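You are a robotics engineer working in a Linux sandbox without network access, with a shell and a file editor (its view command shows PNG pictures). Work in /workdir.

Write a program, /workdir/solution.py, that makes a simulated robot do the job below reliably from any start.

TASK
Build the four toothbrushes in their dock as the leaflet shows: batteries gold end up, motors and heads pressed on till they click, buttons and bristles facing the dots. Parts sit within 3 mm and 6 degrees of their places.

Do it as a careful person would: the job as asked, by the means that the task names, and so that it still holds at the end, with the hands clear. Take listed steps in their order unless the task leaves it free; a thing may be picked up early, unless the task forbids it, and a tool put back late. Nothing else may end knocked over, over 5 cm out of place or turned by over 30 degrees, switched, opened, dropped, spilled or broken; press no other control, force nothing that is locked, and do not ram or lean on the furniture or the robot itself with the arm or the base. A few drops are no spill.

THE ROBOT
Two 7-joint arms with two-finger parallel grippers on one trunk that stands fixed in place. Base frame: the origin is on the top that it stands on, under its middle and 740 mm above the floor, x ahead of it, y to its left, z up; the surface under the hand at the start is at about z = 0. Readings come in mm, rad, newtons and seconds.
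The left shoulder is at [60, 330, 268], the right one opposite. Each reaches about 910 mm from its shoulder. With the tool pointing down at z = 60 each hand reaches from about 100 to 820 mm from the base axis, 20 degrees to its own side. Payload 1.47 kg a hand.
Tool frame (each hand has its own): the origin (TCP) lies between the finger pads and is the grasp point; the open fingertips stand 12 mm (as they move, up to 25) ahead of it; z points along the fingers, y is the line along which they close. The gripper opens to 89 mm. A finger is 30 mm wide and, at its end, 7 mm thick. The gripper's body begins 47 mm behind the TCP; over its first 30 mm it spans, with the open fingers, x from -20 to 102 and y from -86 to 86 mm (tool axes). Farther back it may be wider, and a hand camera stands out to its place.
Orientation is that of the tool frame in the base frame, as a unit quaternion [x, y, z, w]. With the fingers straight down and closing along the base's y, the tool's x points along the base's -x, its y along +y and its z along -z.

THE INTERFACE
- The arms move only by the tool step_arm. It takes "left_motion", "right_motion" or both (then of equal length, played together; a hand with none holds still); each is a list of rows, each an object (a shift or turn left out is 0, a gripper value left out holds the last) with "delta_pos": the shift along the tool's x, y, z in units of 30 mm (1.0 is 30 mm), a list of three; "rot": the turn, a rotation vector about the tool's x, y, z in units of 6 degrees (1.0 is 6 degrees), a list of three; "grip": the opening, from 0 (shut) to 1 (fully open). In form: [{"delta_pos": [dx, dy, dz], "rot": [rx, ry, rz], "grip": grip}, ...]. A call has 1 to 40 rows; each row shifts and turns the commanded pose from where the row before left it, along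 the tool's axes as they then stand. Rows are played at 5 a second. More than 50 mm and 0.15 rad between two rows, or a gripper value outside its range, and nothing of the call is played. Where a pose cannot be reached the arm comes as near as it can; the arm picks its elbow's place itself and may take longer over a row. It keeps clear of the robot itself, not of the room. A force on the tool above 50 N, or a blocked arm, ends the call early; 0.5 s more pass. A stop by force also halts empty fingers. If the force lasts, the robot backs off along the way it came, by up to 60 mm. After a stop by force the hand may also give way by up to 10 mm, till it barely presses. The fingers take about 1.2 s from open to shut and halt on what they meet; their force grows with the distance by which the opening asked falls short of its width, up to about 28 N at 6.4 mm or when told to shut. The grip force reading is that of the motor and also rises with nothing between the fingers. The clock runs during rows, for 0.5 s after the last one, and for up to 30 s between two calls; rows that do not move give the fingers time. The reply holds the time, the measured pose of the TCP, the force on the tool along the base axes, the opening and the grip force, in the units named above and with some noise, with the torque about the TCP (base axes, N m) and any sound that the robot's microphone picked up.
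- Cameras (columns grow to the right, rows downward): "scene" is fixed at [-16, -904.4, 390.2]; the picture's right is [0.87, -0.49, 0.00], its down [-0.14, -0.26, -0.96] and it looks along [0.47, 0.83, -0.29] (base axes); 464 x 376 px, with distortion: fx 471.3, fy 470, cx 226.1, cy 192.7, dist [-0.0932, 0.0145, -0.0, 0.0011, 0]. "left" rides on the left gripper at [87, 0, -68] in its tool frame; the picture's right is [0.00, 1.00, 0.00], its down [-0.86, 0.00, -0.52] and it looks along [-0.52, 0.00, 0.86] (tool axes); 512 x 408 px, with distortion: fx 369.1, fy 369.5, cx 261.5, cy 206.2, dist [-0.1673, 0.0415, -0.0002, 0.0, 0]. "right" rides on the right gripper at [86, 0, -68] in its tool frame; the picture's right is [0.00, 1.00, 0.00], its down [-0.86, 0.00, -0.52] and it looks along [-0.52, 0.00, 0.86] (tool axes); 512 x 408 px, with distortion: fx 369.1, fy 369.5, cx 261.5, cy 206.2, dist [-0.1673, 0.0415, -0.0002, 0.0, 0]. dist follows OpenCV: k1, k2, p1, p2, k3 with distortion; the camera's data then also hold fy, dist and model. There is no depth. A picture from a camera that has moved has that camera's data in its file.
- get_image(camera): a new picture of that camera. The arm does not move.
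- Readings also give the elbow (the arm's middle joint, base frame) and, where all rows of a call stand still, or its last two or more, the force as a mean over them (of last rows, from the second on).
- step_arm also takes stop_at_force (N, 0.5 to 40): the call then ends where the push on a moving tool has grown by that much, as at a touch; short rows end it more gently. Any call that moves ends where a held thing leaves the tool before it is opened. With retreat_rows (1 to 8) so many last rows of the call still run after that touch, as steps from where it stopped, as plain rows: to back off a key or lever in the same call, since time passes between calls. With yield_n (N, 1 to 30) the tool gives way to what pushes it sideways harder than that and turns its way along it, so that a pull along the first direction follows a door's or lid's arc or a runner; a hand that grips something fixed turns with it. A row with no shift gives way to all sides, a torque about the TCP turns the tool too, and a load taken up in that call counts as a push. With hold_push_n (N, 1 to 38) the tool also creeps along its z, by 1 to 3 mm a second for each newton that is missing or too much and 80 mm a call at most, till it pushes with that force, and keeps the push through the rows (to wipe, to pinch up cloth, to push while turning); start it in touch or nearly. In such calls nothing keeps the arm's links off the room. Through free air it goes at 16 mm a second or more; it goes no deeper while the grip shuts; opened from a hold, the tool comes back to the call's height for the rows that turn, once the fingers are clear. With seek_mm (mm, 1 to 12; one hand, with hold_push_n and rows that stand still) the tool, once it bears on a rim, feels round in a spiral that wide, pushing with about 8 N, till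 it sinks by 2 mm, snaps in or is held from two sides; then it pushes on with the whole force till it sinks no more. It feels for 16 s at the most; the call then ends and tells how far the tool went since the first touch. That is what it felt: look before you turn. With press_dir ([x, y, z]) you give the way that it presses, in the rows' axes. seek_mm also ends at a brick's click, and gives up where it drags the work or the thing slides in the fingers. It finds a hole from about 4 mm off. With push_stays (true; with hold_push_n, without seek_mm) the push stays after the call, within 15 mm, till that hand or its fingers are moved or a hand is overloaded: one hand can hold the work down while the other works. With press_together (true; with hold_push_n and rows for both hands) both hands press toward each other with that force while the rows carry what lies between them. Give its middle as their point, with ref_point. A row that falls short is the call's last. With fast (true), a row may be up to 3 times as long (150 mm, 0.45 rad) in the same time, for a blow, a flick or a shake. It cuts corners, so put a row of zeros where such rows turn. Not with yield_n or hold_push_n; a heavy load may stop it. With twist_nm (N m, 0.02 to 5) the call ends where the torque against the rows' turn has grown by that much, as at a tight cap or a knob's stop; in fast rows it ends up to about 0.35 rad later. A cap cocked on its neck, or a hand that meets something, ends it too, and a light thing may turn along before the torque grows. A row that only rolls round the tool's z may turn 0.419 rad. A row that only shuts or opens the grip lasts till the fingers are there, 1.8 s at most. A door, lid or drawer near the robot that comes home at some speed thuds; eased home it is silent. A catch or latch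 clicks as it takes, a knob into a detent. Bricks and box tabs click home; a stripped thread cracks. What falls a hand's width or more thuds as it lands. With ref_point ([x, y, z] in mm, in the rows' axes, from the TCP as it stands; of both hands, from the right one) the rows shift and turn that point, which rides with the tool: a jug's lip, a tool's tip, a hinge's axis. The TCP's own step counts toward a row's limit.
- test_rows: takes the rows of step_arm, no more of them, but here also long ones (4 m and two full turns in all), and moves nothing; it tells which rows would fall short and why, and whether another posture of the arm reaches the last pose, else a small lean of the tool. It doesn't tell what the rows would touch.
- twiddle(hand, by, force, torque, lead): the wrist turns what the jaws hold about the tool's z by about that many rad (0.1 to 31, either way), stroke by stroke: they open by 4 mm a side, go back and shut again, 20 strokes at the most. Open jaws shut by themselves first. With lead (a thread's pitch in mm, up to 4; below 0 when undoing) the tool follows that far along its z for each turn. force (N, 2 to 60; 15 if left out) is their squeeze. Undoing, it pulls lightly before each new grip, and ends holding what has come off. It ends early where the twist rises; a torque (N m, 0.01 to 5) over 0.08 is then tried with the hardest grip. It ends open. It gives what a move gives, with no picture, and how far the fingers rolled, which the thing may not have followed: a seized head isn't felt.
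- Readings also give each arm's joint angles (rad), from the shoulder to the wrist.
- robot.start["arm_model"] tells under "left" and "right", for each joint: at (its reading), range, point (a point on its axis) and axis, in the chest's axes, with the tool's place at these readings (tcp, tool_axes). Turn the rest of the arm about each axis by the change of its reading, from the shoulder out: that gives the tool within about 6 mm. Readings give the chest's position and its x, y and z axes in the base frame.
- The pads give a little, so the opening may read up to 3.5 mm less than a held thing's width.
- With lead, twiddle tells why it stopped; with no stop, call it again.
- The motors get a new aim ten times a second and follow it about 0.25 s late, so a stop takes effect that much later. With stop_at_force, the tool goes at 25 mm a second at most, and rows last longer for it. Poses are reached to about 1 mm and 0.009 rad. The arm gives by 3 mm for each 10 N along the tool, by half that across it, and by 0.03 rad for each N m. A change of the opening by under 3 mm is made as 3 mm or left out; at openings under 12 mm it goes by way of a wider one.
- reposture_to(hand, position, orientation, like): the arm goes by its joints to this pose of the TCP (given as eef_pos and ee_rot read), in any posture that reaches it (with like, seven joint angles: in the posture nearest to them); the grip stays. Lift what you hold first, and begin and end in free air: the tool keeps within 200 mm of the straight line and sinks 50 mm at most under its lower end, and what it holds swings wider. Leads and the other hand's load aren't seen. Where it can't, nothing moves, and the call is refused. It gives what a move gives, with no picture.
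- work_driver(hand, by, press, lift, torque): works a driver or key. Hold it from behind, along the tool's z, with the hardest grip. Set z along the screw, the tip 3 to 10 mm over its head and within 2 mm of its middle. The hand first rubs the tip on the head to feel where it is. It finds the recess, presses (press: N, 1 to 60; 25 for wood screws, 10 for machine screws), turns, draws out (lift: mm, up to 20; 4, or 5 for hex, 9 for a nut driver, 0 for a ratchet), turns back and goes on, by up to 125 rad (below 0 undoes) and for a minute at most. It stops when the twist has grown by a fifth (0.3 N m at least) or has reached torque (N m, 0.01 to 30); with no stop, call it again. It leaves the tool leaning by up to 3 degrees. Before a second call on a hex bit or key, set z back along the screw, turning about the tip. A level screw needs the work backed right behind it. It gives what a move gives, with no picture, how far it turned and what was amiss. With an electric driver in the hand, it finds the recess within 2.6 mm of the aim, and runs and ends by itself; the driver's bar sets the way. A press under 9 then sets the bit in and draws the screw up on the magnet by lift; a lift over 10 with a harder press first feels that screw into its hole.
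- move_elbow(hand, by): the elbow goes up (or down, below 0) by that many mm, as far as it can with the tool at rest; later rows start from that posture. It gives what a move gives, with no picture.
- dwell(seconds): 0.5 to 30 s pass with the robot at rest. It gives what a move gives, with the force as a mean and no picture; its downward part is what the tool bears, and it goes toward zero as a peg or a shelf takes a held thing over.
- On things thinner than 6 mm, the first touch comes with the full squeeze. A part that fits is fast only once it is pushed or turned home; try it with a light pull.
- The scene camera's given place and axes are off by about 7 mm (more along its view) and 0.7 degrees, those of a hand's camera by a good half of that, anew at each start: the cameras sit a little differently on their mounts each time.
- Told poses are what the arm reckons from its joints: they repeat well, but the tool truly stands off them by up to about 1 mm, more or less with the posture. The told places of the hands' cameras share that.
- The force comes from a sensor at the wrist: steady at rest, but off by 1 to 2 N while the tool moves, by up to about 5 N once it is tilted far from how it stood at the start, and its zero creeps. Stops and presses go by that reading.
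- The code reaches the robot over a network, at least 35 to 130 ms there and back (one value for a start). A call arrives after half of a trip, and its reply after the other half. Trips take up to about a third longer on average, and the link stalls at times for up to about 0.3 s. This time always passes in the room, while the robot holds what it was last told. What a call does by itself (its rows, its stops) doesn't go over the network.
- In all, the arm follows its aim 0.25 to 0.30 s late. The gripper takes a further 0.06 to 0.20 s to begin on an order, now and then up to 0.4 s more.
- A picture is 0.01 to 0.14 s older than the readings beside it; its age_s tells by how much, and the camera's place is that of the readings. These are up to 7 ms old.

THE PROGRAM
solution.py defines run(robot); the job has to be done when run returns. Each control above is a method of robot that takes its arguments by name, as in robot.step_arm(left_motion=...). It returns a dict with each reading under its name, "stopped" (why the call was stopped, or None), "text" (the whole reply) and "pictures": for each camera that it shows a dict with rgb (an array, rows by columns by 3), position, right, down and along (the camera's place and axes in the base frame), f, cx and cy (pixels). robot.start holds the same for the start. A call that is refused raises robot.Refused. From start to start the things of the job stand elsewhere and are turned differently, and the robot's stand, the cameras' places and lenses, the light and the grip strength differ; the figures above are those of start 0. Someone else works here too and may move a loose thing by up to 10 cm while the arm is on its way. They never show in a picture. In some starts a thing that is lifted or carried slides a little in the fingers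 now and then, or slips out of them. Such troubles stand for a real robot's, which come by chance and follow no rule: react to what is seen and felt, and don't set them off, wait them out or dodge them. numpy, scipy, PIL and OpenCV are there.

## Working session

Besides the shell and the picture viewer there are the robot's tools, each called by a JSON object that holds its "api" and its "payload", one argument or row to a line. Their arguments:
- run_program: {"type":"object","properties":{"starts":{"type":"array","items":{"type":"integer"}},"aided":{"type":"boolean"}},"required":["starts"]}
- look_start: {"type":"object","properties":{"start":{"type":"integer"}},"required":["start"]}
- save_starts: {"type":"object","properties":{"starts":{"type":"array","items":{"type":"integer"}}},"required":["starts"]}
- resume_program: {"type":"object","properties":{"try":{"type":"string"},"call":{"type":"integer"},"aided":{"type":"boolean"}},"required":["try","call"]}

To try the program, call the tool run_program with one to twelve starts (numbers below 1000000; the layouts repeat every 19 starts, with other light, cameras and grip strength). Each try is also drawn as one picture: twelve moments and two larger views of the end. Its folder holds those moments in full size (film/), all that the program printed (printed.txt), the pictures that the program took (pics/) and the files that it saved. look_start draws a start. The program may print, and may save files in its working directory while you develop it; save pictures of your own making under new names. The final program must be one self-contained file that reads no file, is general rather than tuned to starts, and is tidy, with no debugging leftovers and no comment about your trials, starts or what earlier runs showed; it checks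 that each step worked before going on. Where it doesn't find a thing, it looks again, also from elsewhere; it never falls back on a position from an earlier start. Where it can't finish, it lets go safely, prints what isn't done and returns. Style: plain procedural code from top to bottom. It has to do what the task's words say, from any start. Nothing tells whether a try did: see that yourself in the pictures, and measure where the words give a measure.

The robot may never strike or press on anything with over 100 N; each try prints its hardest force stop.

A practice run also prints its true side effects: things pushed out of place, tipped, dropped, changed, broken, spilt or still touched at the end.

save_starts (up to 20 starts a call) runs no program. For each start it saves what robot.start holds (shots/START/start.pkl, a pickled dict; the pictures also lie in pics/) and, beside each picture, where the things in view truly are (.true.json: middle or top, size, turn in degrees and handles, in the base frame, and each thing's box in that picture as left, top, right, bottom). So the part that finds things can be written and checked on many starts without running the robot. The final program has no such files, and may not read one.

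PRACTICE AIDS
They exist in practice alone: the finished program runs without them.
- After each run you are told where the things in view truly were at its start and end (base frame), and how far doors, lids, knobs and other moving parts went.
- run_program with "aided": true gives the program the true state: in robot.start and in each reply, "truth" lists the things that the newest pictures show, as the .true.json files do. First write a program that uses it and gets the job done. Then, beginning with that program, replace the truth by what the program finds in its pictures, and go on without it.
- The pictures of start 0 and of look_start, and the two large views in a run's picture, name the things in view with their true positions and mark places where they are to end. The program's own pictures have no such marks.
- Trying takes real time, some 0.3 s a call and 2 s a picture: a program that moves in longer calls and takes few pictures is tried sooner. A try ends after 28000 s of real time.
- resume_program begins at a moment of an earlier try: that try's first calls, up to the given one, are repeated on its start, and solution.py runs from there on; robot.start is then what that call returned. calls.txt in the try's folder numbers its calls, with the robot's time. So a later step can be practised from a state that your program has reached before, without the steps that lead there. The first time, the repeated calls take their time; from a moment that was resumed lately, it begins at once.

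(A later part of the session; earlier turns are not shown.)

```bash
cd /workdir && wc -l src/*.py dev/trace.py && cat src/10_head.py src/20_pictures.py
```

```text
  168 src/10_head.py
  210 src/20_pictures.py
  340 src/30_find.py
  254 src/40_arm.py
  141 src/50_look.py
  181 src/60_plan.py
  194 src/70_steps.py
   24 src/90_run.py
   81 dev/trace.py
 1593 total
"""Builds four toothbrushes in their dock, in the order of the leaflet.

Lengths are in mm and angles in degrees, in the base frame unless a name says otherwise.
A pose is a point p and a rotation matrix R. A part's p is the middle of its lower end,
its z axis runs to its upper end, and its x axis points to the button or the bristles.
"""
import itertools
from collections import namedtuple

import cv2
import numpy as np
from scipy.optimize import least_squares, linear_sum_assignment
from scipy.spatial.distance import cdist
from scipy.spatial.transform import Rotation

# ---------------------------------------------------------------- the things

COLOURS = ('blue', 'pink', 'orange', 'teal')
RING_FOR = {'blue': 'yellow', 'pink': 'green', 'orange': 'purple', 'teal': 'red'}

# A part is a row of cylinders. 'ends' tells which of their end faces show, 'shift' moves one off the axis,
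# and 'box' makes it a box with these half widths.
Band = namedtuple('Band', 'low high radius paint ends shift box', defaults=(None, (False, True), (0, 0), None))
BOTH, LOWER, NEITHER = (True, True), (True, False), (False, False)
SHAPES = {
    'handle': [Band(0, 78, 12.5, 'own', BOTH)],
    'battery': [Band(0, 34.5, 7, 'black', LOWER), Band(34.5, 48.5, 7, 'gold')],
    'motor': [Band(0, 37, 12.5, 'own', LOWER), Band(37, 46, 12.5, 'white'), Band(46, 56, 5.5), Band(56, 74, 1.7)],
    'ring': [Band(0, 9, 10.3, 'own', BOTH)],
    'head': [Band(0, 10, 6.5, 'own', LOWER), Band(10, 17.5, 6.5, 'white', NEITHER), Band(17.5, 48, 4.7, 'white', NEITHER),
             Band(47, 74.5, 4.5, shift=(-0.3, 0), box=(2, 5.3)), Band(54, 73.5, 5.5, 'own', shift=(6.7, 0), box=(4.1, 4.8))],
}
BORES = {'handle': [Band(78, 78, 8)], 'ring': [Band(9, 9, 6.2)]}
BODY = {'handle': 78, 'battery': 48.5, 'motor': 46, 'ring': 9, 'head': 76}  # the length that a part rests on
BUTTON = 24  # how far up the motor its button is

# How a part is gripped: its width, the stretch that the pads may bear on, and how far above its lower end
# the pads should best end and must end at least for it to go into its place.
Grip = namedtuple('Grip', 'width low high best least')
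GRIPS = {'handle': Grip(25, 15, 78, 45, 14), 'battery': Grip(14, 10, 48, 28, 14), 'motor': Grip(25, 8, 46, 22, 5),
         'ring': Grip(20.6, 0, 9, 1.5, -1), 'head': Grip(11.5, 48, 76, 34, 20)}
HOVER = 50  # how far above a grip the hand takes its last look

# Heights at a part's place: of its seat, of the rim that it must pass, of what the fingers would meet
# and of the top of all that stands there; and what shows of the thing that takes it.
Place = namedtuple('Place', 'seat rim shoulder top target')
PLACES = {
    'handle': Place(20, 48, 48, 48, [Band(48, 48, 13.3)]),
    'battery': Place(62, 98, 98, 98, [Band(60, 98, 12.5), Band(98, 98, 8)]),
    'motor': Place(98, 111, 98, 112, [Band(70, 98, 12.5, ends=NEITHER), Band(98, 110.5, 7)]),
    'ring': Place(144, 154, 144, 172, [Band(125, 144, 12.5), Band(144, 154, 5.5), Band(154, 172, 1.7)]),
    'head': Place(154, 172, 153, 172, [Band(135, 144, 12.5, ends=NEITHER), Band(144, 153, 10.3), Band(154, 172, 1.7)]),
}

# The dock's frame lies on its top, amid the holes; the dots are toward its -x.
HOLES = np.array([[0, 90., 0], [0, 30, 0], [0, -30, 0], [0, -90, 0]])
DOTS = HOLES - [34, 0, 0]
BOARD_TOP, DOCK_TOP = 12, 48
LEAFLET_WIDTH, LEAFLET_HEIGHT, LEAFLET_LEAN = 420, 265, 0.466
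CLUTTER = 92  # no loose part stands taller
# The battery cups, ring pegs and head pegs, in the frame of the board's top.
FIXTURES = [Band(0, height, radius, shift=(x, side * y)) for y in (190, 252, 314, 376)
            for x, side, radius, height in ((-45, 1, 12.7, 12), (-85, -1, 5, 9), (0, -1, 2, 16))]
# The robot's own posts and their flanges.
POSTS = [Band(0, 330, 48, shift=(60, y)) for y in (-330, 330)] + [Band(0, 110, 55), Band(0, 110, 40, shift=(45, 0))]
FLANGES = [Band(0, 14, 62.5, shift=(60, y)) for y in (-330, 330)]

# The ranges of hue, saturation and value of each paint in white light.
PAINTS = {
    'blue': ((211, 225), (.45, 1), (.2, 9)),
    'teal': ((163, 190), (.42, 1), (.2, 9)),
    'green': ((88, 135), (.32, 1), (.2, 9)),
    'purple': ((257, 285), (.32, 1), (.22, 9)),
    'pink': ((-32, -3), (.24, .42), (.38, 9)),
    'red': ((-5, 8), (.52, 1), (.26, 9)),
    'orange': ((16, 24), (.60, 1), (.28, 9)),
    'yellow': ((45, 58), (.50, 1), (.5, 9)),
    'gold': ((36, 44), (.48, 1), (.3, 9)),
    'wood': ((27, 38), (.24, .5), (.45, 9)),
    'black': ((-180, 180), (0, 1), (0, .18)),
    'white': ((-180, 180), (0, .12), (.78, 9)),
}

FAINT, CLEAR = 0.13, 0.25  # scores of a part that may be there, and of one that is

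S = {}  # what is known: the robot, its last readings, the cameras' corrections and the things
RANDOM = np.random.default_rng(0)
SIDE, OTHER = {'left': 1, 'right': -1}, {'left': 'right', 'right': 'left'}
UP = np.array([0., 0, 1])
DOWN = np.diag([-1., 1, -1])


class Trouble(Exception):
    """A step did not work out."""


# ---------------------------------------------------------------- geometry

def unit(v):
    return v / np.maximum(np.linalg.norm(v, axis=-1, keepdims=True), 1e-9)


def turn(axis, radians):
    """Rotation matrices about one axis, for one angle or many."""
    k = np.cross(np.eye(3), unit(np.array(axis, float)))
    radians = np.asarray(radians, float)[..., None, None]
    return np.eye(3) + np.sin(radians) * k + (1 - np.cos(radians)) * (k @ k)


def about_y(degrees):
    return turn([0, 1, 0], np.radians(degrees))


def about_z(degrees):
    return turn(UP, np.radians(degrees))


def heading(v):
    return np.degrees(np.arctan2(v[..., 1], v[..., 0]))


def wrap(degrees):
    return (degrees + 180) % 360 - 180


def circle(n):
    return about_z(np.arange(n) * 360 / n)[:, :, 0]


def grid(*ranges):
    return np.stack(np.meshgrid(*ranges, indexing='ij'), -1).astype(float)


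def ground(X):
    """Height of what lies under these points: table, board or dock."""
    on_board = (np.abs((X - S['board'][0]) @ S['board'][1])[..., :2] < [157, 422]).all(-1)
    on_dock = (np.abs((X - S['dock'][0]) @ S['dock'][1] + [8, 0, 0])[..., :2] < [42, 125]).all(-1)
    return np.where(on_dock, DOCK_TOP, on_board * BOARD_TOP)


def middle(part):
    return part['p'] + part['R'][:, 2] * BODY[part['kind']] / 2


def tilt_of(part):
    return np.degrees(np.arccos(np.clip(part['R'][2, 2], -1, 1)))


def name(part):
    return f"{part['colour']} {part['kind']}"


def others(part=None):
    """The parts whose places are known, but for this one."""
    return [other for other in S['parts'] if other['state'] in ('loose', 'docked') and other is not part]


def climb(score, x, spread, rounds, brood=20):
    """Improves each row of x by random steps that shrink; gives the rows and their scores."""
    rows = np.arange(len(x))
    for k in range(rounds):
        steps = RANDOM.normal(size=(len(x), brood, x.shape[1])) * (np.arange(brood) > 0)[:, None]
        trial = x[:, None] + steps * spread[:, None] * 0.75 ** k
        scores = score(trial.reshape(-1, x.shape[1])).reshape(len(x), brood)
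        x = trial[rows, scores.argmax(1)]
    return x, scores.max(1)


# ---------------------------------------------------------------- pictures

def fingertip(opening):
    """How far the fingertips stand ahead of the TCP."""
    return 55 * np.sqrt(1 - ((opening - 17.9) / 110) ** 2) - 30


def make_view(picture, hand, tool, opening):
    view = {'hand': hand, 'tool': tool, 'opening': opening, 'paints': {}, 'dist': np.array(picture['dist'], float),
            'lens': (picture['f'], picture['fy'], picture['cx'], picture['cy']),
            'told_p': np.array(picture['position'], float),
            'told_R': Rotation.from_matrix(np.stack([picture[k] for k in ('right', 'down', 'along')], 1)).as_matrix(),
            'rgb': cv2.GaussianBlur(picture['rgb'].astype(np.float32) / 255, (0, 0), 0.6)}
    view['lab'] = cv2.cvtColor(view['rgb'], cv2.COLOR_RGB2Lab)
    return mount(view, S['mount'][hand])


def mount(view, correction):
    """Puts the camera where it truly sits: a shift (mm) and a turn (0.01 rad) in its own axes."""
    view['p'] = view['told_p'] + view['told_R'] @ correction[:3]
    view['R'] = view['told_R'] @ Rotation.from_rotvec(correction[3:] / 100).as_matrix()
    return view


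def project(view, X):
    P = (X - view['p']) @ view['R']
    depth = np.maximum(P[..., 2], 1e-3)
    x, y = np.clip(P[..., 0] / depth, -1.5, 1.5), np.clip(P[..., 1] / depth, -1.5, 1.5)
    k1, k2, p1, p2 = view['dist'][:4]
    fx, fy, cx, cy = view['lens']
    r2 = x * x + y * y
    gain = 1 + r2 * (k1 + k2 * r2)
    return np.stack([fx * (x * gain + 2 * p1 * x * y + p2 * (r2 + 2 * x * x)) + cx,
                     fy * (y * gain + p1 * (r2 + 2 * y * y) + 2 * p2 * x * y) + cy], -1)


def on_level(view, pixels, z):
    """Where the rays through these pixels meet a level plane."""
    fx, fy, cx, cy = view['lens']
    lens = np.array([[fx, 0, cx], [0, fy, cy], [0, 0, 1]])
    xy = cv2.undistortPointsIter(pixels[:, None], lens, view['dist'], None, None, (cv2.TERM_CRITERIA_COUNT, 20, 0))
    rays = np.c_[xy[:, 0], np.ones(len(xy))] @ view['R'].T
    return view['p'] + rays * ((z - view['p'][2]) / rays[:, 2:])


def sample(image, pixels):
    """The image at these pixels, zero outside it."""
    flat = pixels.reshape(-1, pixels.shape[-2], 2).astype(np.float32)
    return cv2.remap(image, flat, None, cv2.INTER_LINEAR).reshape(pixels.shape[:-1] + image.shape[2:])


def unlike(view, paint):
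    """How far each pixel's colour is from that paint: 0 within its ranges, about 0.5 for quite another colour."""
    if paint not in view['paints']:
        hue, saturation, value = cv2.split(cv2.cvtColor(view['rgb'] / S['white'][view['hand']], cv2.COLOR_RGB2HSV))
        hues, saturations, values = PAINTS[paint]
        angle = np.radians(np.maximum(np.abs(wrap(hue - sum(hues) / 2)) - (hues[1] - hues[0]) / 2, 0))
        along, across = saturation * np.cos(angle), saturation * np.sin(angle)
        view['paints'][paint] = np.sqrt((along - np.clip(along, *saturations)) ** 2 + (1.5 * across) ** 2
                                        + (value - np.clip(value, *values)) ** 2).astype(np.float32)
    return view['paints'][paint]


def paint_map(view, paint):
    """How much each pixel looks like that paint, from 0 to 1."""
    return np.clip(1 - unlike(view, paint) / {'black': 0.6, 'wood': 0.12}.get(paint, 0.2), 0, 1)


def blank(image, view, X, rim):
    """Blanks the convex outline of these points, and a rim of so many pixels."""
    if ((X - view['p']) @ view['R'][:, 2]).min() > 5:
        hull = cv2.convexHull(project(view, X).round().astype(np.int32))
        cv2.fillConvexPoly(image, hull, 0)
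        if rim:
            cv2.polylines(image, [hull], True, 0, 2 * rim)


def band_points(part, band):
    ends = np.array([[[*band.shift, band.low]], [[*band.shift, band.high]]])
    return (ends + band.radius * circle(16)).reshape(-1, 3) @ part['R'].T + part['p']


def open_to_view(view, known=(), fingers=True):
    """1 where a picture shows neither the fingers nor one of the known parts, else 0."""
    image = np.ones(view['rgb'].shape[:2], np.float32)
    p, R = view['tool']
    half, tip = view['opening'] / 2, fingertip(view['opening'])
    for side in (-1, 1) if fingers else ():
        for box in (((-15, 15), (half, half + 7), (tip, tip - 42)), ((-9, 9), (half, half + 13), (tip - 10, tip - 42)),
                    ((-15, 15), (half, half + 20), (tip - 38, -50))):
            blank(image, view, (grid(*box).reshape(-1, 3) * [1, side, 1]) @ R.T + p, 4)
    for part in known:
        for band in SHAPES[part['kind']]:
            blank(image, view, band_points(part, band), 1)
    return image


def from_above(views, images, masks, X):
    """Mean of the views' images at a grid of points; places that few views show count for less."""
    total, count = 0, 0.5
    for view, image, mask in zip(views, images, masks):
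        pixels = project(view, X)
        total, count = total + sample(image * mask, pixels), count + sample(mask, pixels)
    return total / count


def find_edges(view, X, across, reach):
    """The strongest edge near each point, sought along 'across': its pixel, the search direction, its strength."""
    pixels = project(view, X)
    normal = unit(project(view, X + 0.1 * across) - pixels)
    steps = np.arange(-reach - 1.5, reach + 1.51, 0.5)
    line = pixels[:, None] + steps[:, None] * normal[:, None]
    profile = sum(sample(view['lab'], line + k * (normal[:, None, ::-1] * [1, -1])) for k in (-1, 0, 1)) / 3
    slope = np.linalg.norm(profile[:, 4:] - profile[:, :-4], axis=2)
    before, here, after, steps = slope[:, :-2], slope[:, 1:-1], slope[:, 2:], steps[3:-3]
    peak = (here >= before) & (here >= after)
    best = (np.arange(len(X)), np.argmax(peak * here * np.exp(-0.7 * (steps / reach) ** 2), 1))
    bend = np.maximum(2 * here[best] - before[best] - after[best], 1e-6)
    offset = steps[best[1]] + 0.25 * np.clip((after[best] - before[best]) / bend, -1, 1)
    height, width = view['lab'].shape[:2]
    inside = ((line > 1) & (line < [width - 2, height - 2])).all((1, 2))
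    return pixels + offset[:, None] * normal, normal, here[best] * peak.any(1) * inside


# ---------------------------------------------------------------- the dock and the cameras

def match_dock(view, centre, span, yaws, heights, mm):
    """Best match of the dock's top in one picture: its score and the dock's pose."""
    template = np.zeros((104, 270), np.float32)
    template[10:94, 10:260] = 1
    for hole in HOLES:
        cv2.circle(template, (int(hole[1]) + 135, 60), 13, 0, -1)
        cv2.circle(template, (int(hole[1]) + 135, 26), 8, 0.6, -1)
    template = cv2.resize(template, None, fx=1 / mm, fy=1 / mm, interpolation=cv2.INTER_AREA)
    plan = grid(np.arange(-60 - span, 44 + span, mm), np.arange(-135 - span, 135 + span, mm), [0])[:, :, 0]
    plan[..., :2] += (mm - 1) / 2
    light = np.ascontiguousarray(view['lab'][..., 0])
    best = (-1, None)
    for R, dz in itertools.product(about_z(yaws), heights):
        pixels = project(view, plan @ R.T + centre + dz * UP).astype(np.float32)
        flat = cv2.remap(light, pixels, None, cv2.INTER_LINEAR, borderMode=cv2.BORDER_REPLICATE)
        _, score, _, (column, row) = cv2.minMaxLoc(cv2.matchTemplate(flat, template, cv2.TM_CCOEFF_NORMED))
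        if score > best[0]:
            best = (score, (centre + R @ [row * mm - span, column * mm - span, dz], R))
    return best


def dock_marks(view, dock, mask):
    """The holes and dots that a picture shows whole: their places on the dock and their pixels."""
    ring = circle(32)
    design = np.c_[ring[:, :2], np.ones(len(ring))]
    marks, pixels = [], []
    for mark, nominal in [(hole, 13.3) for hole in HOLES] + [(dot, 8.0) for dot in DOTS]:
        centre, radius = dock[0] + dock[1] @ mark, nominal
        for reach in (6, 3, 2):
            edge, _, strength = find_edges(view, centre + radius * ring, ring, reach)
            radial = ((on_level(view, edge, centre[2]) - centre) * ring).sum(1) - radius
            usable = weight = (strength > 4) * (sample(mask, edge) > 0.9) * 1.0
            for scale in (2, 1, 0.5, 0.3):
                x = np.linalg.lstsq(design * weight[:, None], radial * weight, rcond=None)[0]
                weight = usable / np.sqrt(1 + ((radial - design @ x) / scale) ** 4)
            centre, radius = centre + [x[0], x[1], 0], radius + x[2]
        if (weight > 0.7).mean() > 0.8 and abs(radius - nominal) < 1.5:
            marks.append(mark)
            pixels.append(project(view, centre))
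    return np.array(marks), np.array(pixels)


def calibrate(hand, views):
    """Finds how this hand's camera sits on its mount, and the dock's pose, from pictures of the dock; tells if it could."""
    centre, R = S['dock']
    seen = []
    for view in views:
        score, dock = match_dock(view, centre, 36, heading(R[:, 0]) + np.arange(-3, 4, 3), range(-16, 17, 4), 1)
        marks, pixels = dock_marks(view, dock, open_to_view(view))
        if score > 0.6 and len(marks) >= 3:
            seen.append((view, marks, pixels))
    if len(seen) < 4:
        return False

    def misfit(x):
        errors = [project(mount(view, x[:6]), marks @ about_z(x[9]).T + x[6:9]) - pixels for view, marks, pixels in seen]
        return np.concatenate([e.ravel() for e in errors] + [0.01 * x[:6]])

    x = least_squares(misfit, np.r_[np.zeros(6), centre, heading(R[:, 0])], loss='soft_l1', f_scale=0.5).x
    S['mount'][hand] = x[:6]
    S['dock'] = (np.array([x[6], x[7], DOCK_TOP]), about_z(x[9]))
    for view in views:
        mount(view, x[:6])
    return True


def balance(hand, views):
    """Takes the camera's exposure and colour cast from the grey mat."""
    mat = grid(np.linspace(-140, 140, 20), np.linspace(-400, 400, 40), [0]).reshape(-1, 3)
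    mat = mat @ S['board'][1].T + S['board'][0]
    mat = mat[ground(mat) == BOARD_TOP]
    greys = [sample(view['rgb'], project(view, mat))[sample(open_to_view(view), project(view, mat)) > 0.99]
             for view in views]
    S['white'][hand] = (np.median(np.concatenate(greys), 0) / [0.51, 0.525, 0.55]).astype(np.float32)


def read_dots(views):
    """The colour of the dot beside each hole."""
    dots = (DOTS[:, None] + 4 * circle(8)) @ S['dock'][1].T + S['dock'][0]
    masks = [open_to_view(view) for view in views]
    votes = [from_above(views, [paint_map(view, colour) for view in views], masks, dots).mean(1) for colour in COLOURS]
    return [COLOURS[i] for i in linear_sum_assignment(-np.array(votes).T)[1]]
```

```bash
cd /workdir && cat src/30_find.py
```

```text
# ---------------------------------------------------------------- finding things

def cylinder_outline(band, foot, R, eye, share):
    axis = R[:, None, :, 2]
    along = ((eye - foot) * axis).sum(2, keepdims=True)
    near = eye - foot - along * axis + 1e-6
    graze = np.arccos(np.minimum(band.radius / np.linalg.norm(near, axis=2, keepdims=True), 0.95))
    near = unit(near)
    beside = np.cross(axis, near)
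    for side in (-1, 1):
        radial = np.cos(graze) * near + side * np.sin(graze) * beside
        yield foot + band.radius * radial + (band.low + share * (band.high - band.low)) * axis, axis * (band.high - band.low), radial
    for side, height, shows in zip((-1, 1), (band.low, band.high), band.ends):
        facing = side * (along - height) > 0
        angle = np.where(facing & shows, np.pi + (2 * share - 1) * (np.pi - graze), (2 * share - 1) * graze)
        radial = np.cos(angle) * near + np.sin(angle) * beside
        yield (foot + band.radius * radial + height * axis, np.cross(axis, radial) * np.pi * band.radius,
               np.where(facing & (not shows), -radial, radial) + side * axis)


def box_outline(band, foot, R, eye, share):
    axes, half = R.transpose(2, 0, 1)[:, :, None], (*band.box, (band.high - band.low) / 2)
    centre = foot + axes[2] * (band.low + band.high) / 2
    for i, j, k in ((0, 1, 2), (1, 2, 0), (2, 0, 1)):
        for one, two in itertools.product((-axes[j], axes[j]), (-axes[k], axes[k])):
            edge = centre + half[j] * one + half[k] * two
            on_outline = ((eye - edge) * one).sum(2, keepdims=True) * ((eye - edge) * two).sum(2, keepdims=True) < 0
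            yield edge + (1.6 * share[::2] - 0.7) * half[i] * axes[i], 3 * half[i] * axes[i] * on_outline, one + two


def outline(band, p, R, eye, count=6):
    """Points round a band as seen from the eye, for many poses: places, outward directions, lengths in view."""
    foot, share = (p + R[:, :, :2] @ band.shift)[:, None], (np.arange(count)[:, None] + 0.5) / count
    pieces = [np.broadcast_arrays(*piece) for piece in (box_outline if band.box else cylinder_outline)(band, foot, R, eye, share)]
    points, tangents, outward = (np.concatenate(column, 1) for column in zip(*pieces))
    normal = np.cross(tangents, unit(points - eye))
    sign = np.sign((normal * outward).sum(2, keepdims=True))
    return points, unit(normal) * sign, np.linalg.norm(normal, axis=2)


def likeness(kind, colour, p, R, views, masks, soft=2.0):
    """How well the part's paints lie inside its outline and not outside, for many poses; 1 is perfect."""
    total, count = np.zeros(len(p)), np.full(len(p), 0.5)
    for view, mask in zip(views, masks):
        rows = np.flatnonzero(sample(view['lab'], project(view, p + R[:, :, 2] * BODY[kind] / 2)[:, None]).any((1, 2)))
        gain, seen, whole = 0, 0, 0
        for band in SHAPES[kind] if len(rows) else ():
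            if band.paint:
                image = unlike(view, colour if band.paint == 'own' else band.paint)
                points, normal, length = outline(band, p[rows], R[rows], view['p'], 5)
                inner = project(view, points - normal * min(soft, 0.35 * band.radius, 2 if kind == 'ring' else soft))
                outer = project(view, points + normal * soft)
                length = length * (0.4 if band.paint == 'white' else 1)
                weight = length * sample(mask, inner)
                inside, outside = sample(image, inner), 0.4 + (sample(image, outer) - 0.4) * sample(mask, outer)
                gain += (weight * (outside - inside) / (outside + 2 * inside + 0.08)).sum(1)
                seen, whole = seen + weight.sum(1), whole + length.sum(1)
        if len(rows):
            total[rows] += gain / whole
            count[rows] += seen / whole
    return total / count


def resting(kind, x):
    """Poses of a part at rest, from rows of: x and y of its middle, heading, tilt, roll and the ground's height."""
    R = about_z(x[:, 2]) @ about_y(x[:, 3]) @ about_z(x[:, 4])
    centre = x[:, :3] * [1, 1, 0]
    rise = np.abs(R[:, 2, 2])
    centre[:, 2] = x[:, 5] + rise * BODY[kind] / 2 + np.sqrt(1 - rise ** 2) * SHAPES[kind][0].radius
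    return centre - R[:, :, 2] * BODY[kind] / 2, R


def plan_grid(centre, half_size, z, mm):
    return grid(np.arange(-half_size[0], half_size[0], mm) + centre[0],
                np.arange(-half_size[1], half_size[1], mm) + centre[1], [z])[:, :, 0]


def may_hold_part(X):
    """False for points inside the robot's posts, the leaflet or the towel."""
    ok = np.ones(X.shape[:-1], bool)
    for post in POSTS + FLANGES:
        ok &= np.linalg.norm(X[..., :2] - post.shift, axis=-1) > post.radius
    local = (X - S['leaflet'][0]) @ S['leaflet'][1]
    ok &= (local[..., 0] < LEAFLET_LEAN * local[..., 2]) | (np.abs(local[..., 1]) > LEAFLET_WIDTH / 2)
    for outline_xy in S['cloths']:
        cover = np.zeros((400, 800), np.float32)
        cv2.fillPoly(cover, [(outline_xy[:, ::-1] / 2.5 + [400, 50]).astype(np.int32)], 1)
        ok &= sample(cover, X[..., 1::-1] / 2.5 + [400, 50]) < 0.5
    return ok


def search(part, views, centre, half_size):
    """The likeliest pose of a part in a region of the table, where no other known part is, and its score."""
    kind, colour = part['kind'], part['colour']
    masks = [open_to_view(view, others(part)) for view in views]
    for view, mask in zip(views, masks):
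        for dot in DOTS:
            blank(mask, view, (dot + 9 * circle(12)) @ S['dock'][1].T + S['dock'][0], 1)
    band = SHAPES[kind][-1 if kind == 'head' else 0]
    height = (band.low + band.high) / 2
    plan = plan_grid(centre, half_size, 0, 3)
    plan[..., 2] = ground(plan)

    def grounds_near(X):
        return ground(X[:, None] + (3 if kind == 'ring' else 8) * circle(4))

    def layer(band, z):
        images = [paint_map(view, colour if band.paint == 'own' else band.paint) for view in views]
        paint = from_above(views, images, masks, plan + z * UP)
        return cv2.GaussianBlur(paint, (0, 0), band.radius / 5) - cv2.GaussianBlur(paint, (0, 0), band.radius / 1.5)

    standing = layer(band, height) + (layer(SHAPES[kind][1], 44) if kind == 'battery' else 0)
    ways = [(standing, [0], 20), (layer(band, band.radius), [90], 14), (layer(band, 0.7 * (height + band.radius)), [30, 55], 5)]
    if kind in ('battery', 'motor'):
        ways.append((layer(band, BODY[kind] - height), [180], 8))
    starts = []
    for paint, tilts, count in ways:
        peaks = np.argwhere((paint == cv2.dilate(paint, np.ones((5, 5)))) & (paint > 0.03) & may_hold_part(plan))
        peaks = plan[tuple(peaks[np.argsort(-paint[tuple(peaks.T)])[:count]].T)]
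        for tilt in tilts:
            yaws = range(0, 360, 20) if 0 < tilt < 180 or kind == 'head' else [0]
            for yaw, roll in itertools.product(yaws, (0, 90, 180, 270) if kind == 'head' and tilt else [0]):
                offset = about_z(yaw) @ about_y(tilt) @ about_z(roll) @ [*band.shift, height - BODY[kind] / 2]
                for spot, levels in zip(peaks - offset, grounds_near(peaks - offset)):
                    starts += [[*spot[:2], yaw, tilt, roll, level] for level in set(levels)]
    if not starts:
        return {'score': 0}

    def score(x, soft):
        p, R = resting(kind, x)
        centres = p + R[:, :, 2] * BODY[kind] / 2
        possible = may_hold_part(centres[:, None])[:, 0] & (grounds_near(centres) == x[:, 5:]).any(1)
        for decoy in S['decoys']:
            possible &= np.linalg.norm(centres - decoy, axis=1) > 20
        at_step = np.ptp(ground(centres[:, None] + 0.5 * max(BODY[kind], 24) * circle(8)), axis=1) > 0
        doubt = np.where(x[:, 3] % 90 == 0, 0, np.where(at_step, 0.05, 0.25))
        doubt += (kind == 'head') * 0.2 * (x[:, 3] != 0)
        return likeness(kind, colour, p, R, views, masks, soft) * (1 - doubt) * possible

    x = np.array(starts)
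    scores = score(x, 4)
    way = np.where(x[:, 3] % 90 == 0, x[:, 3], 45)
    x = np.concatenate([x[way == w][np.argsort(-scores[way == w])[:6]] for w in np.unique(way)])
    for soft, step, keep in ((3.5, 1, 6), (2, 0.5, 3), (2, 0.2, 1)):
        spread = step * np.array([[5, 5, 12 * (kind == 'head' or tilt % 180 != 0), 10 * (tilt % 90 != 0), 0, 0]
                                  for tilt in x[:, 3]])
        x, scores = climb(lambda rows: score(rows, soft), x, spread, 5)
        x = x[np.argsort(-scores)[:keep]]
        slides = np.c_[about_z(x[:, 2])[:, :2, 0], np.zeros((len(x), 4))] * BODY[kind] * step
        trials = x[:, None] + slides[:, None] * np.repeat(np.linspace(-0.4, 0.4, 17), 2)[:, None]
        trials[:, ::2, 5] = np.where(x[:, 5:] == 0, BOARD_TOP, 0)
        scores = score(trials.reshape(-1, 6), soft).reshape(len(x), -1)
        x, scores = trials[np.arange(len(x)), scores.argmax(1)], scores.max(1)
    p, R = resting(kind, x)
    return {'p': p[0], 'R': R[0], 'score': scores[0]}


def fit_edges(bands, p, R, views, masks, axes, give, reaches=(6, 3, 2)):
    """Moves a pose till the bands' outlines lie on the pictures' edges.

    'give' tells how far it may be off: mm along the columns of 'axes' and degrees about them, at the bands' middle.
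    Gives the pose and the share of the outline that found its edge."""
    pivot = p + R[:, 2] * (bands[0].low + bands[-1].high) / 2
    give = np.array(give, float) * np.repeat([1, np.pi / 180], 3)
    x, agreed = np.zeros(6), 0

    def moved(x):
        spin = Rotation.from_rotvec(axes @ (x * give)[3:]).as_matrix()
        return pivot + spin @ (p - pivot) + axes @ (x * give)[:3], spin @ R

    for reach in reaches:
        p_now, R_now = moved(x)
        edges = []
        for view, mask in zip(views, masks):
            lines = [outline(band, p_now[None], R_now[None], view['p'], 16) for band in bands]
            points, normal, length = (np.concatenate([line[i][0] for line in lines]) for i in range(3))
            pixels, across, strength = find_edges(view, points, normal, reach)
            shown = np.sqrt(np.minimum(length / 30, 2)) * (sample(mask, project(view, points)) > 0.9)
            edges.append((view, (points - p_now) @ R_now, pixels, across, shown, np.clip(strength / 8 - 0.3, 0, 1)))
        shown, clear = (np.concatenate([edge[i] for edge in edges]) for i in (4, 5))

        def errors(x):
            p_try, R_try = moved(x)
            return np.concatenate([((project(view, local @ R_try.T + p_try) - pixels) * across).sum(1)
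                                   for view, local, pixels, across, _, _ in edges])

        for scale in reach * np.array([1, 0.5, 0.3, 0.25]):
            error = errors(x)
            slope = np.stack([errors(x + 0.01 * step) - error for step in np.eye(6)], 1) / 0.01
            weight = shown * clear / (1 + (error / scale) ** 2) / 1.5
            x += np.linalg.lstsq(np.r_[slope * weight[:, None], np.eye(6)], -np.r_[error * weight, x], rcond=None)[0]
        agreed = (shown ** 2 * clear * (np.abs(errors(x)) < 1)).sum() / max((shown ** 2).sum(), 1e-6)
    return *moved(x), agreed


def find_leaflet(views):
    """The middle of the leaflet's foot and the way it leans, from where it hides the wooden table."""
    masks = [open_to_view(view) for view in views]
    woods = [paint_map(view, 'wood') for view in views]
    half = LEAFLET_WIDTH / 2
    foot = grid([0], np.linspace(-half + 8, half - 8, 30), [0]).reshape(-1, 3)
    sides = np.array([[LEAFLET_LEAN * z, side * half, z] for side in (-1, 1) for z in range(4, 60, 6)])
    outward = np.r_[np.tile([-1, 0, 0], (len(foot), 1)), np.sign(sides) * [0, 1, 0]]

    def score(x, soft):
        frames = about_z(x[:, 2]).transpose(0, 2, 1)
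        outer, inner = ((np.r_[foot, sides] + k * soft * outward) @ frames + x[:, None] * [1, 1, 0] for k in (1, -1))
        return (from_above(views, woods, masks, outer) - from_above(views, woods, masks, inner)).mean(1)

    centre, R = S['board']
    x = grid(np.arange(165, 260, 6), np.arange(-120, 121, 12), np.arange(-12, 13, 3)).reshape(-1, 3)
    x = np.c_[((x * [1, 1, 0]) @ R.T + centre)[:, :2], x[:, 2] + heading(R[:, 0])]
    x = x[np.argsort(-score(x, 8))[:6]]
    x, scores = climb(lambda rows: score(rows, 3), x, np.tile([4, 10, 1.5], (len(x), 1)), 10, 40)
    best = x[scores.argmax()]
    return best * [1, 1, 0], about_z(best[2])


def find_cloths(views):
    """Outlines of the patches of a part's colour that are too large for a part."""
    X = plan_grid(S['board'][0], (420, 660), 15, 3)
    masks = [open_to_view(view) for view in views]
    cloths = []
    for colour in COLOURS:
        patch = (from_above(views, [paint_map(view, colour) for view in views], masks, X) > 0.35).astype(np.uint8)
        patch = cv2.morphologyEx(patch, cv2.MORPH_CLOSE, np.ones((2, 2)))
        patch = cv2.morphologyEx(patch, cv2.MORPH_OPEN, cv2.getStructuringElement(cv2.MORPH_ELLIPSE, (19, 19)))
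        for contour in cv2.findContours(patch, cv2.RETR_EXTERNAL, cv2.CHAIN_APPROX_SIMPLE)[0]:
            cloths.append(X[contour[:, 0, 1], contour[:, 0, 0], :2])
    return cloths


def find_parts(views, parts):
    """Finds these parts anywhere on the table, the clearest first, so that no two share a place."""
    for part in parts:
        part['state'] = 'lost'
    region = (S['board'][0], (400, 620))
    guesses = [search(part, views, *region) for part in parts]
    while max(guess['score'] for guess in guesses) > FAINT:
        best = int(np.argmax([guess['score'] for guess in guesses]))
        parts[best].update(guesses[best], state='loose')
        guesses[best] = {'score': 0}
        for i, guess in enumerate(guesses):
            if guess['score'] and np.linalg.norm(middle({**parts[i], **guess}) - middle(parts[best])) < 60:
                guesses[i] = search(parts[i], views, *region)


def refine(part, views, give=2):
    """Fits a loose part's pose to the edges in these pictures."""
    masks = [open_to_view(view, others(part)) for view in views]
    if abs(part['R'][2, 2]) > 0.9999:
        gives = (give, give, 0.2, 0, 0, 2 * give ** 2 * (part['kind'] == 'head'))
    else:
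        gives = (give, give, 0.7 * give, *[(4 if part['kind'] == 'ring' else 1.5) * give] * 3)
    part['p'], part['R'], _ = fit_edges(SHAPES[part['kind']], part['p'], part['R'], views, masks, np.eye(3), gives)


def shows(part, views, fingers=True):
    """How well these pictures show the part in its pose."""
    masks = [open_to_view(view, others(part), fingers) for view in views]
    return likeness(part['kind'], part['colour'], part['p'][None], part['R'][None], views, masks)[0]


def turn_over(part):
    part['p'], part['R'] = part['p'] + part['R'][:, 2] * BODY[part['kind']], part['R'] @ np.diag([1, -1, -1])


def bore_shows(handle, views, known):
    """How clearly the pictures show a bore in the handle's upper end: above 0 if they do, 0 if that end is hidden."""
    end, radial = handle['p'] + 78 * handle['R'][:, 2], circle(32) @ handle['R'].T
    total, count = 0, 0.05
    for view in views:
        facing = unit(view['p'] - end) @ handle['R'][:, 2]
        seen = sample(open_to_view(view, known), project(view, end + 8 * radial))
        if facing > 0.3:
            inner, outer = (sample(view['lab'], project(view, end + radius * radial)) for radius in (6, 10))
            contrast = np.median(np.linalg.norm(inner - outer, axis=1))
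            total, count = total + facing * seen.mean() * np.clip(contrast / 5 - 1, -1, 1), count + facing * seen.mean()
    return total / count


def fit_held(part, view):
    """Finds how the held part sits in the fingers."""
    tool_p, tool_R = view['tool']
    mask = open_to_view(view, fingers=False)
    foot, turned = part['grasp']['in_hand']
    p, R = tool_p + tool_R @ foot, tool_R @ turned
    bands = SHAPES[part['kind']] + BORES.get(part['kind'], [])
    p, R, agreed = fit_edges(bands, p, R, [view], [mask], tool_R, (0.15, 0.4, 0.1, 0.05, 0.1, 0), (5, 3, 2))
    part['p'], part['R'], part['seen_in_hand'] = p, R, ((p - tool_p) @ tool_R, tool_R.T @ R)
    return agreed


def fit_dock(views):
    """Fits the dock's pose to its dots and open holes, and tells how well they agree with the pictures."""
    filled = {part['hole'] for part in others() if part['state'] == 'docked'}
    marks = [Band(0, 0, 8, shift=dot[:2]) for dot in DOTS]
    marks += [Band(0, 0, 13.3, shift=HOLES[hole, :2]) for hole in range(4) if hole not in filled]
    masks = [open_to_view(view, others() + [S['held']] * bool(S['held'])) for view in views]
    p, R, agreed = fit_edges(marks, *S['dock'], views, masks, np.eye(3), (2, 2, 0, 0, 0, 1), (8, 4, 2))
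    if agreed > 0.4:
        shift_dock(p, R)
    return agreed > 0.4


def shift_dock(p, R):
    spin = R @ S['dock'][1].T
    for part in others():
        if part['state'] == 'docked':
            part['p'], part['R'] = p + spin @ (part['p'] - S['dock'][0]), spin @ part['R']
    S['dock'] = (p, R)


def place_of(part, z):
    """The point at this height over the part's hole."""
    return (S['dock'][0] + S['dock'][1] @ HOLES[part['hole']]) * [1, 1, 0] + z * UP


def fit_target(part, view, guess):
    """Where the thing stands that the held part is to go on or in."""
    mask = open_to_view(view, [part] + [other for other in others() if other['hole'] != part['hole']])
    p, _, agreed = fit_edges(PLACES[part['kind']].target, guess, np.eye(3), [view], [mask], np.eye(3), (1, 1, 0, 0, 0, 0))
    return p if agreed > 0.3 else guess


def button_bearing(motor, view):
    """The heading of a standing motor's button, or None if the picture does not show it."""
    body = [Band(5, 37, 12.5, ends=NEITHER), Band(37, 43, 12.5, ends=NEITHER), Band(56, 74, 1.7)]
    p, _, _ = fit_edges(body, motor['p'], np.eye(3), [view], [open_to_view(view, fingers=False)], np.eye(3), (1, 1, 0.3, 0, 0, 0))
    bearings = heading(view['p'] - p) + np.arange(-60, 60.1, 0.5)
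    X = grid([14.2], np.linspace(-4.2, 4.2, 22), [BUTTON]).reshape(-1, 3) @ about_z(bearings).transpose(0, 2, 1) + p
    before_body = np.clip(12.3 - np.abs(np.cross(unit((X - view['p']) * [1, 1, 0]), X - p)[..., 2]), 0, 1)
    below, here, above = (sample(view['lab'], project(view, X + z * UP)) for z in (-10, 0, 10))
    contrast = np.minimum(np.linalg.norm(here - below, axis=2), np.linalg.norm(here - above, axis=2))
    score = (np.clip(contrast / 10 - 0.7, 0, 1) * before_body).sum(1) / (before_body.sum(1) + 3)
    if score.max() < 0.5:
        return None
    return np.average(bearings, weights=np.maximum(score - 0.6 * score.max(), 0))
```

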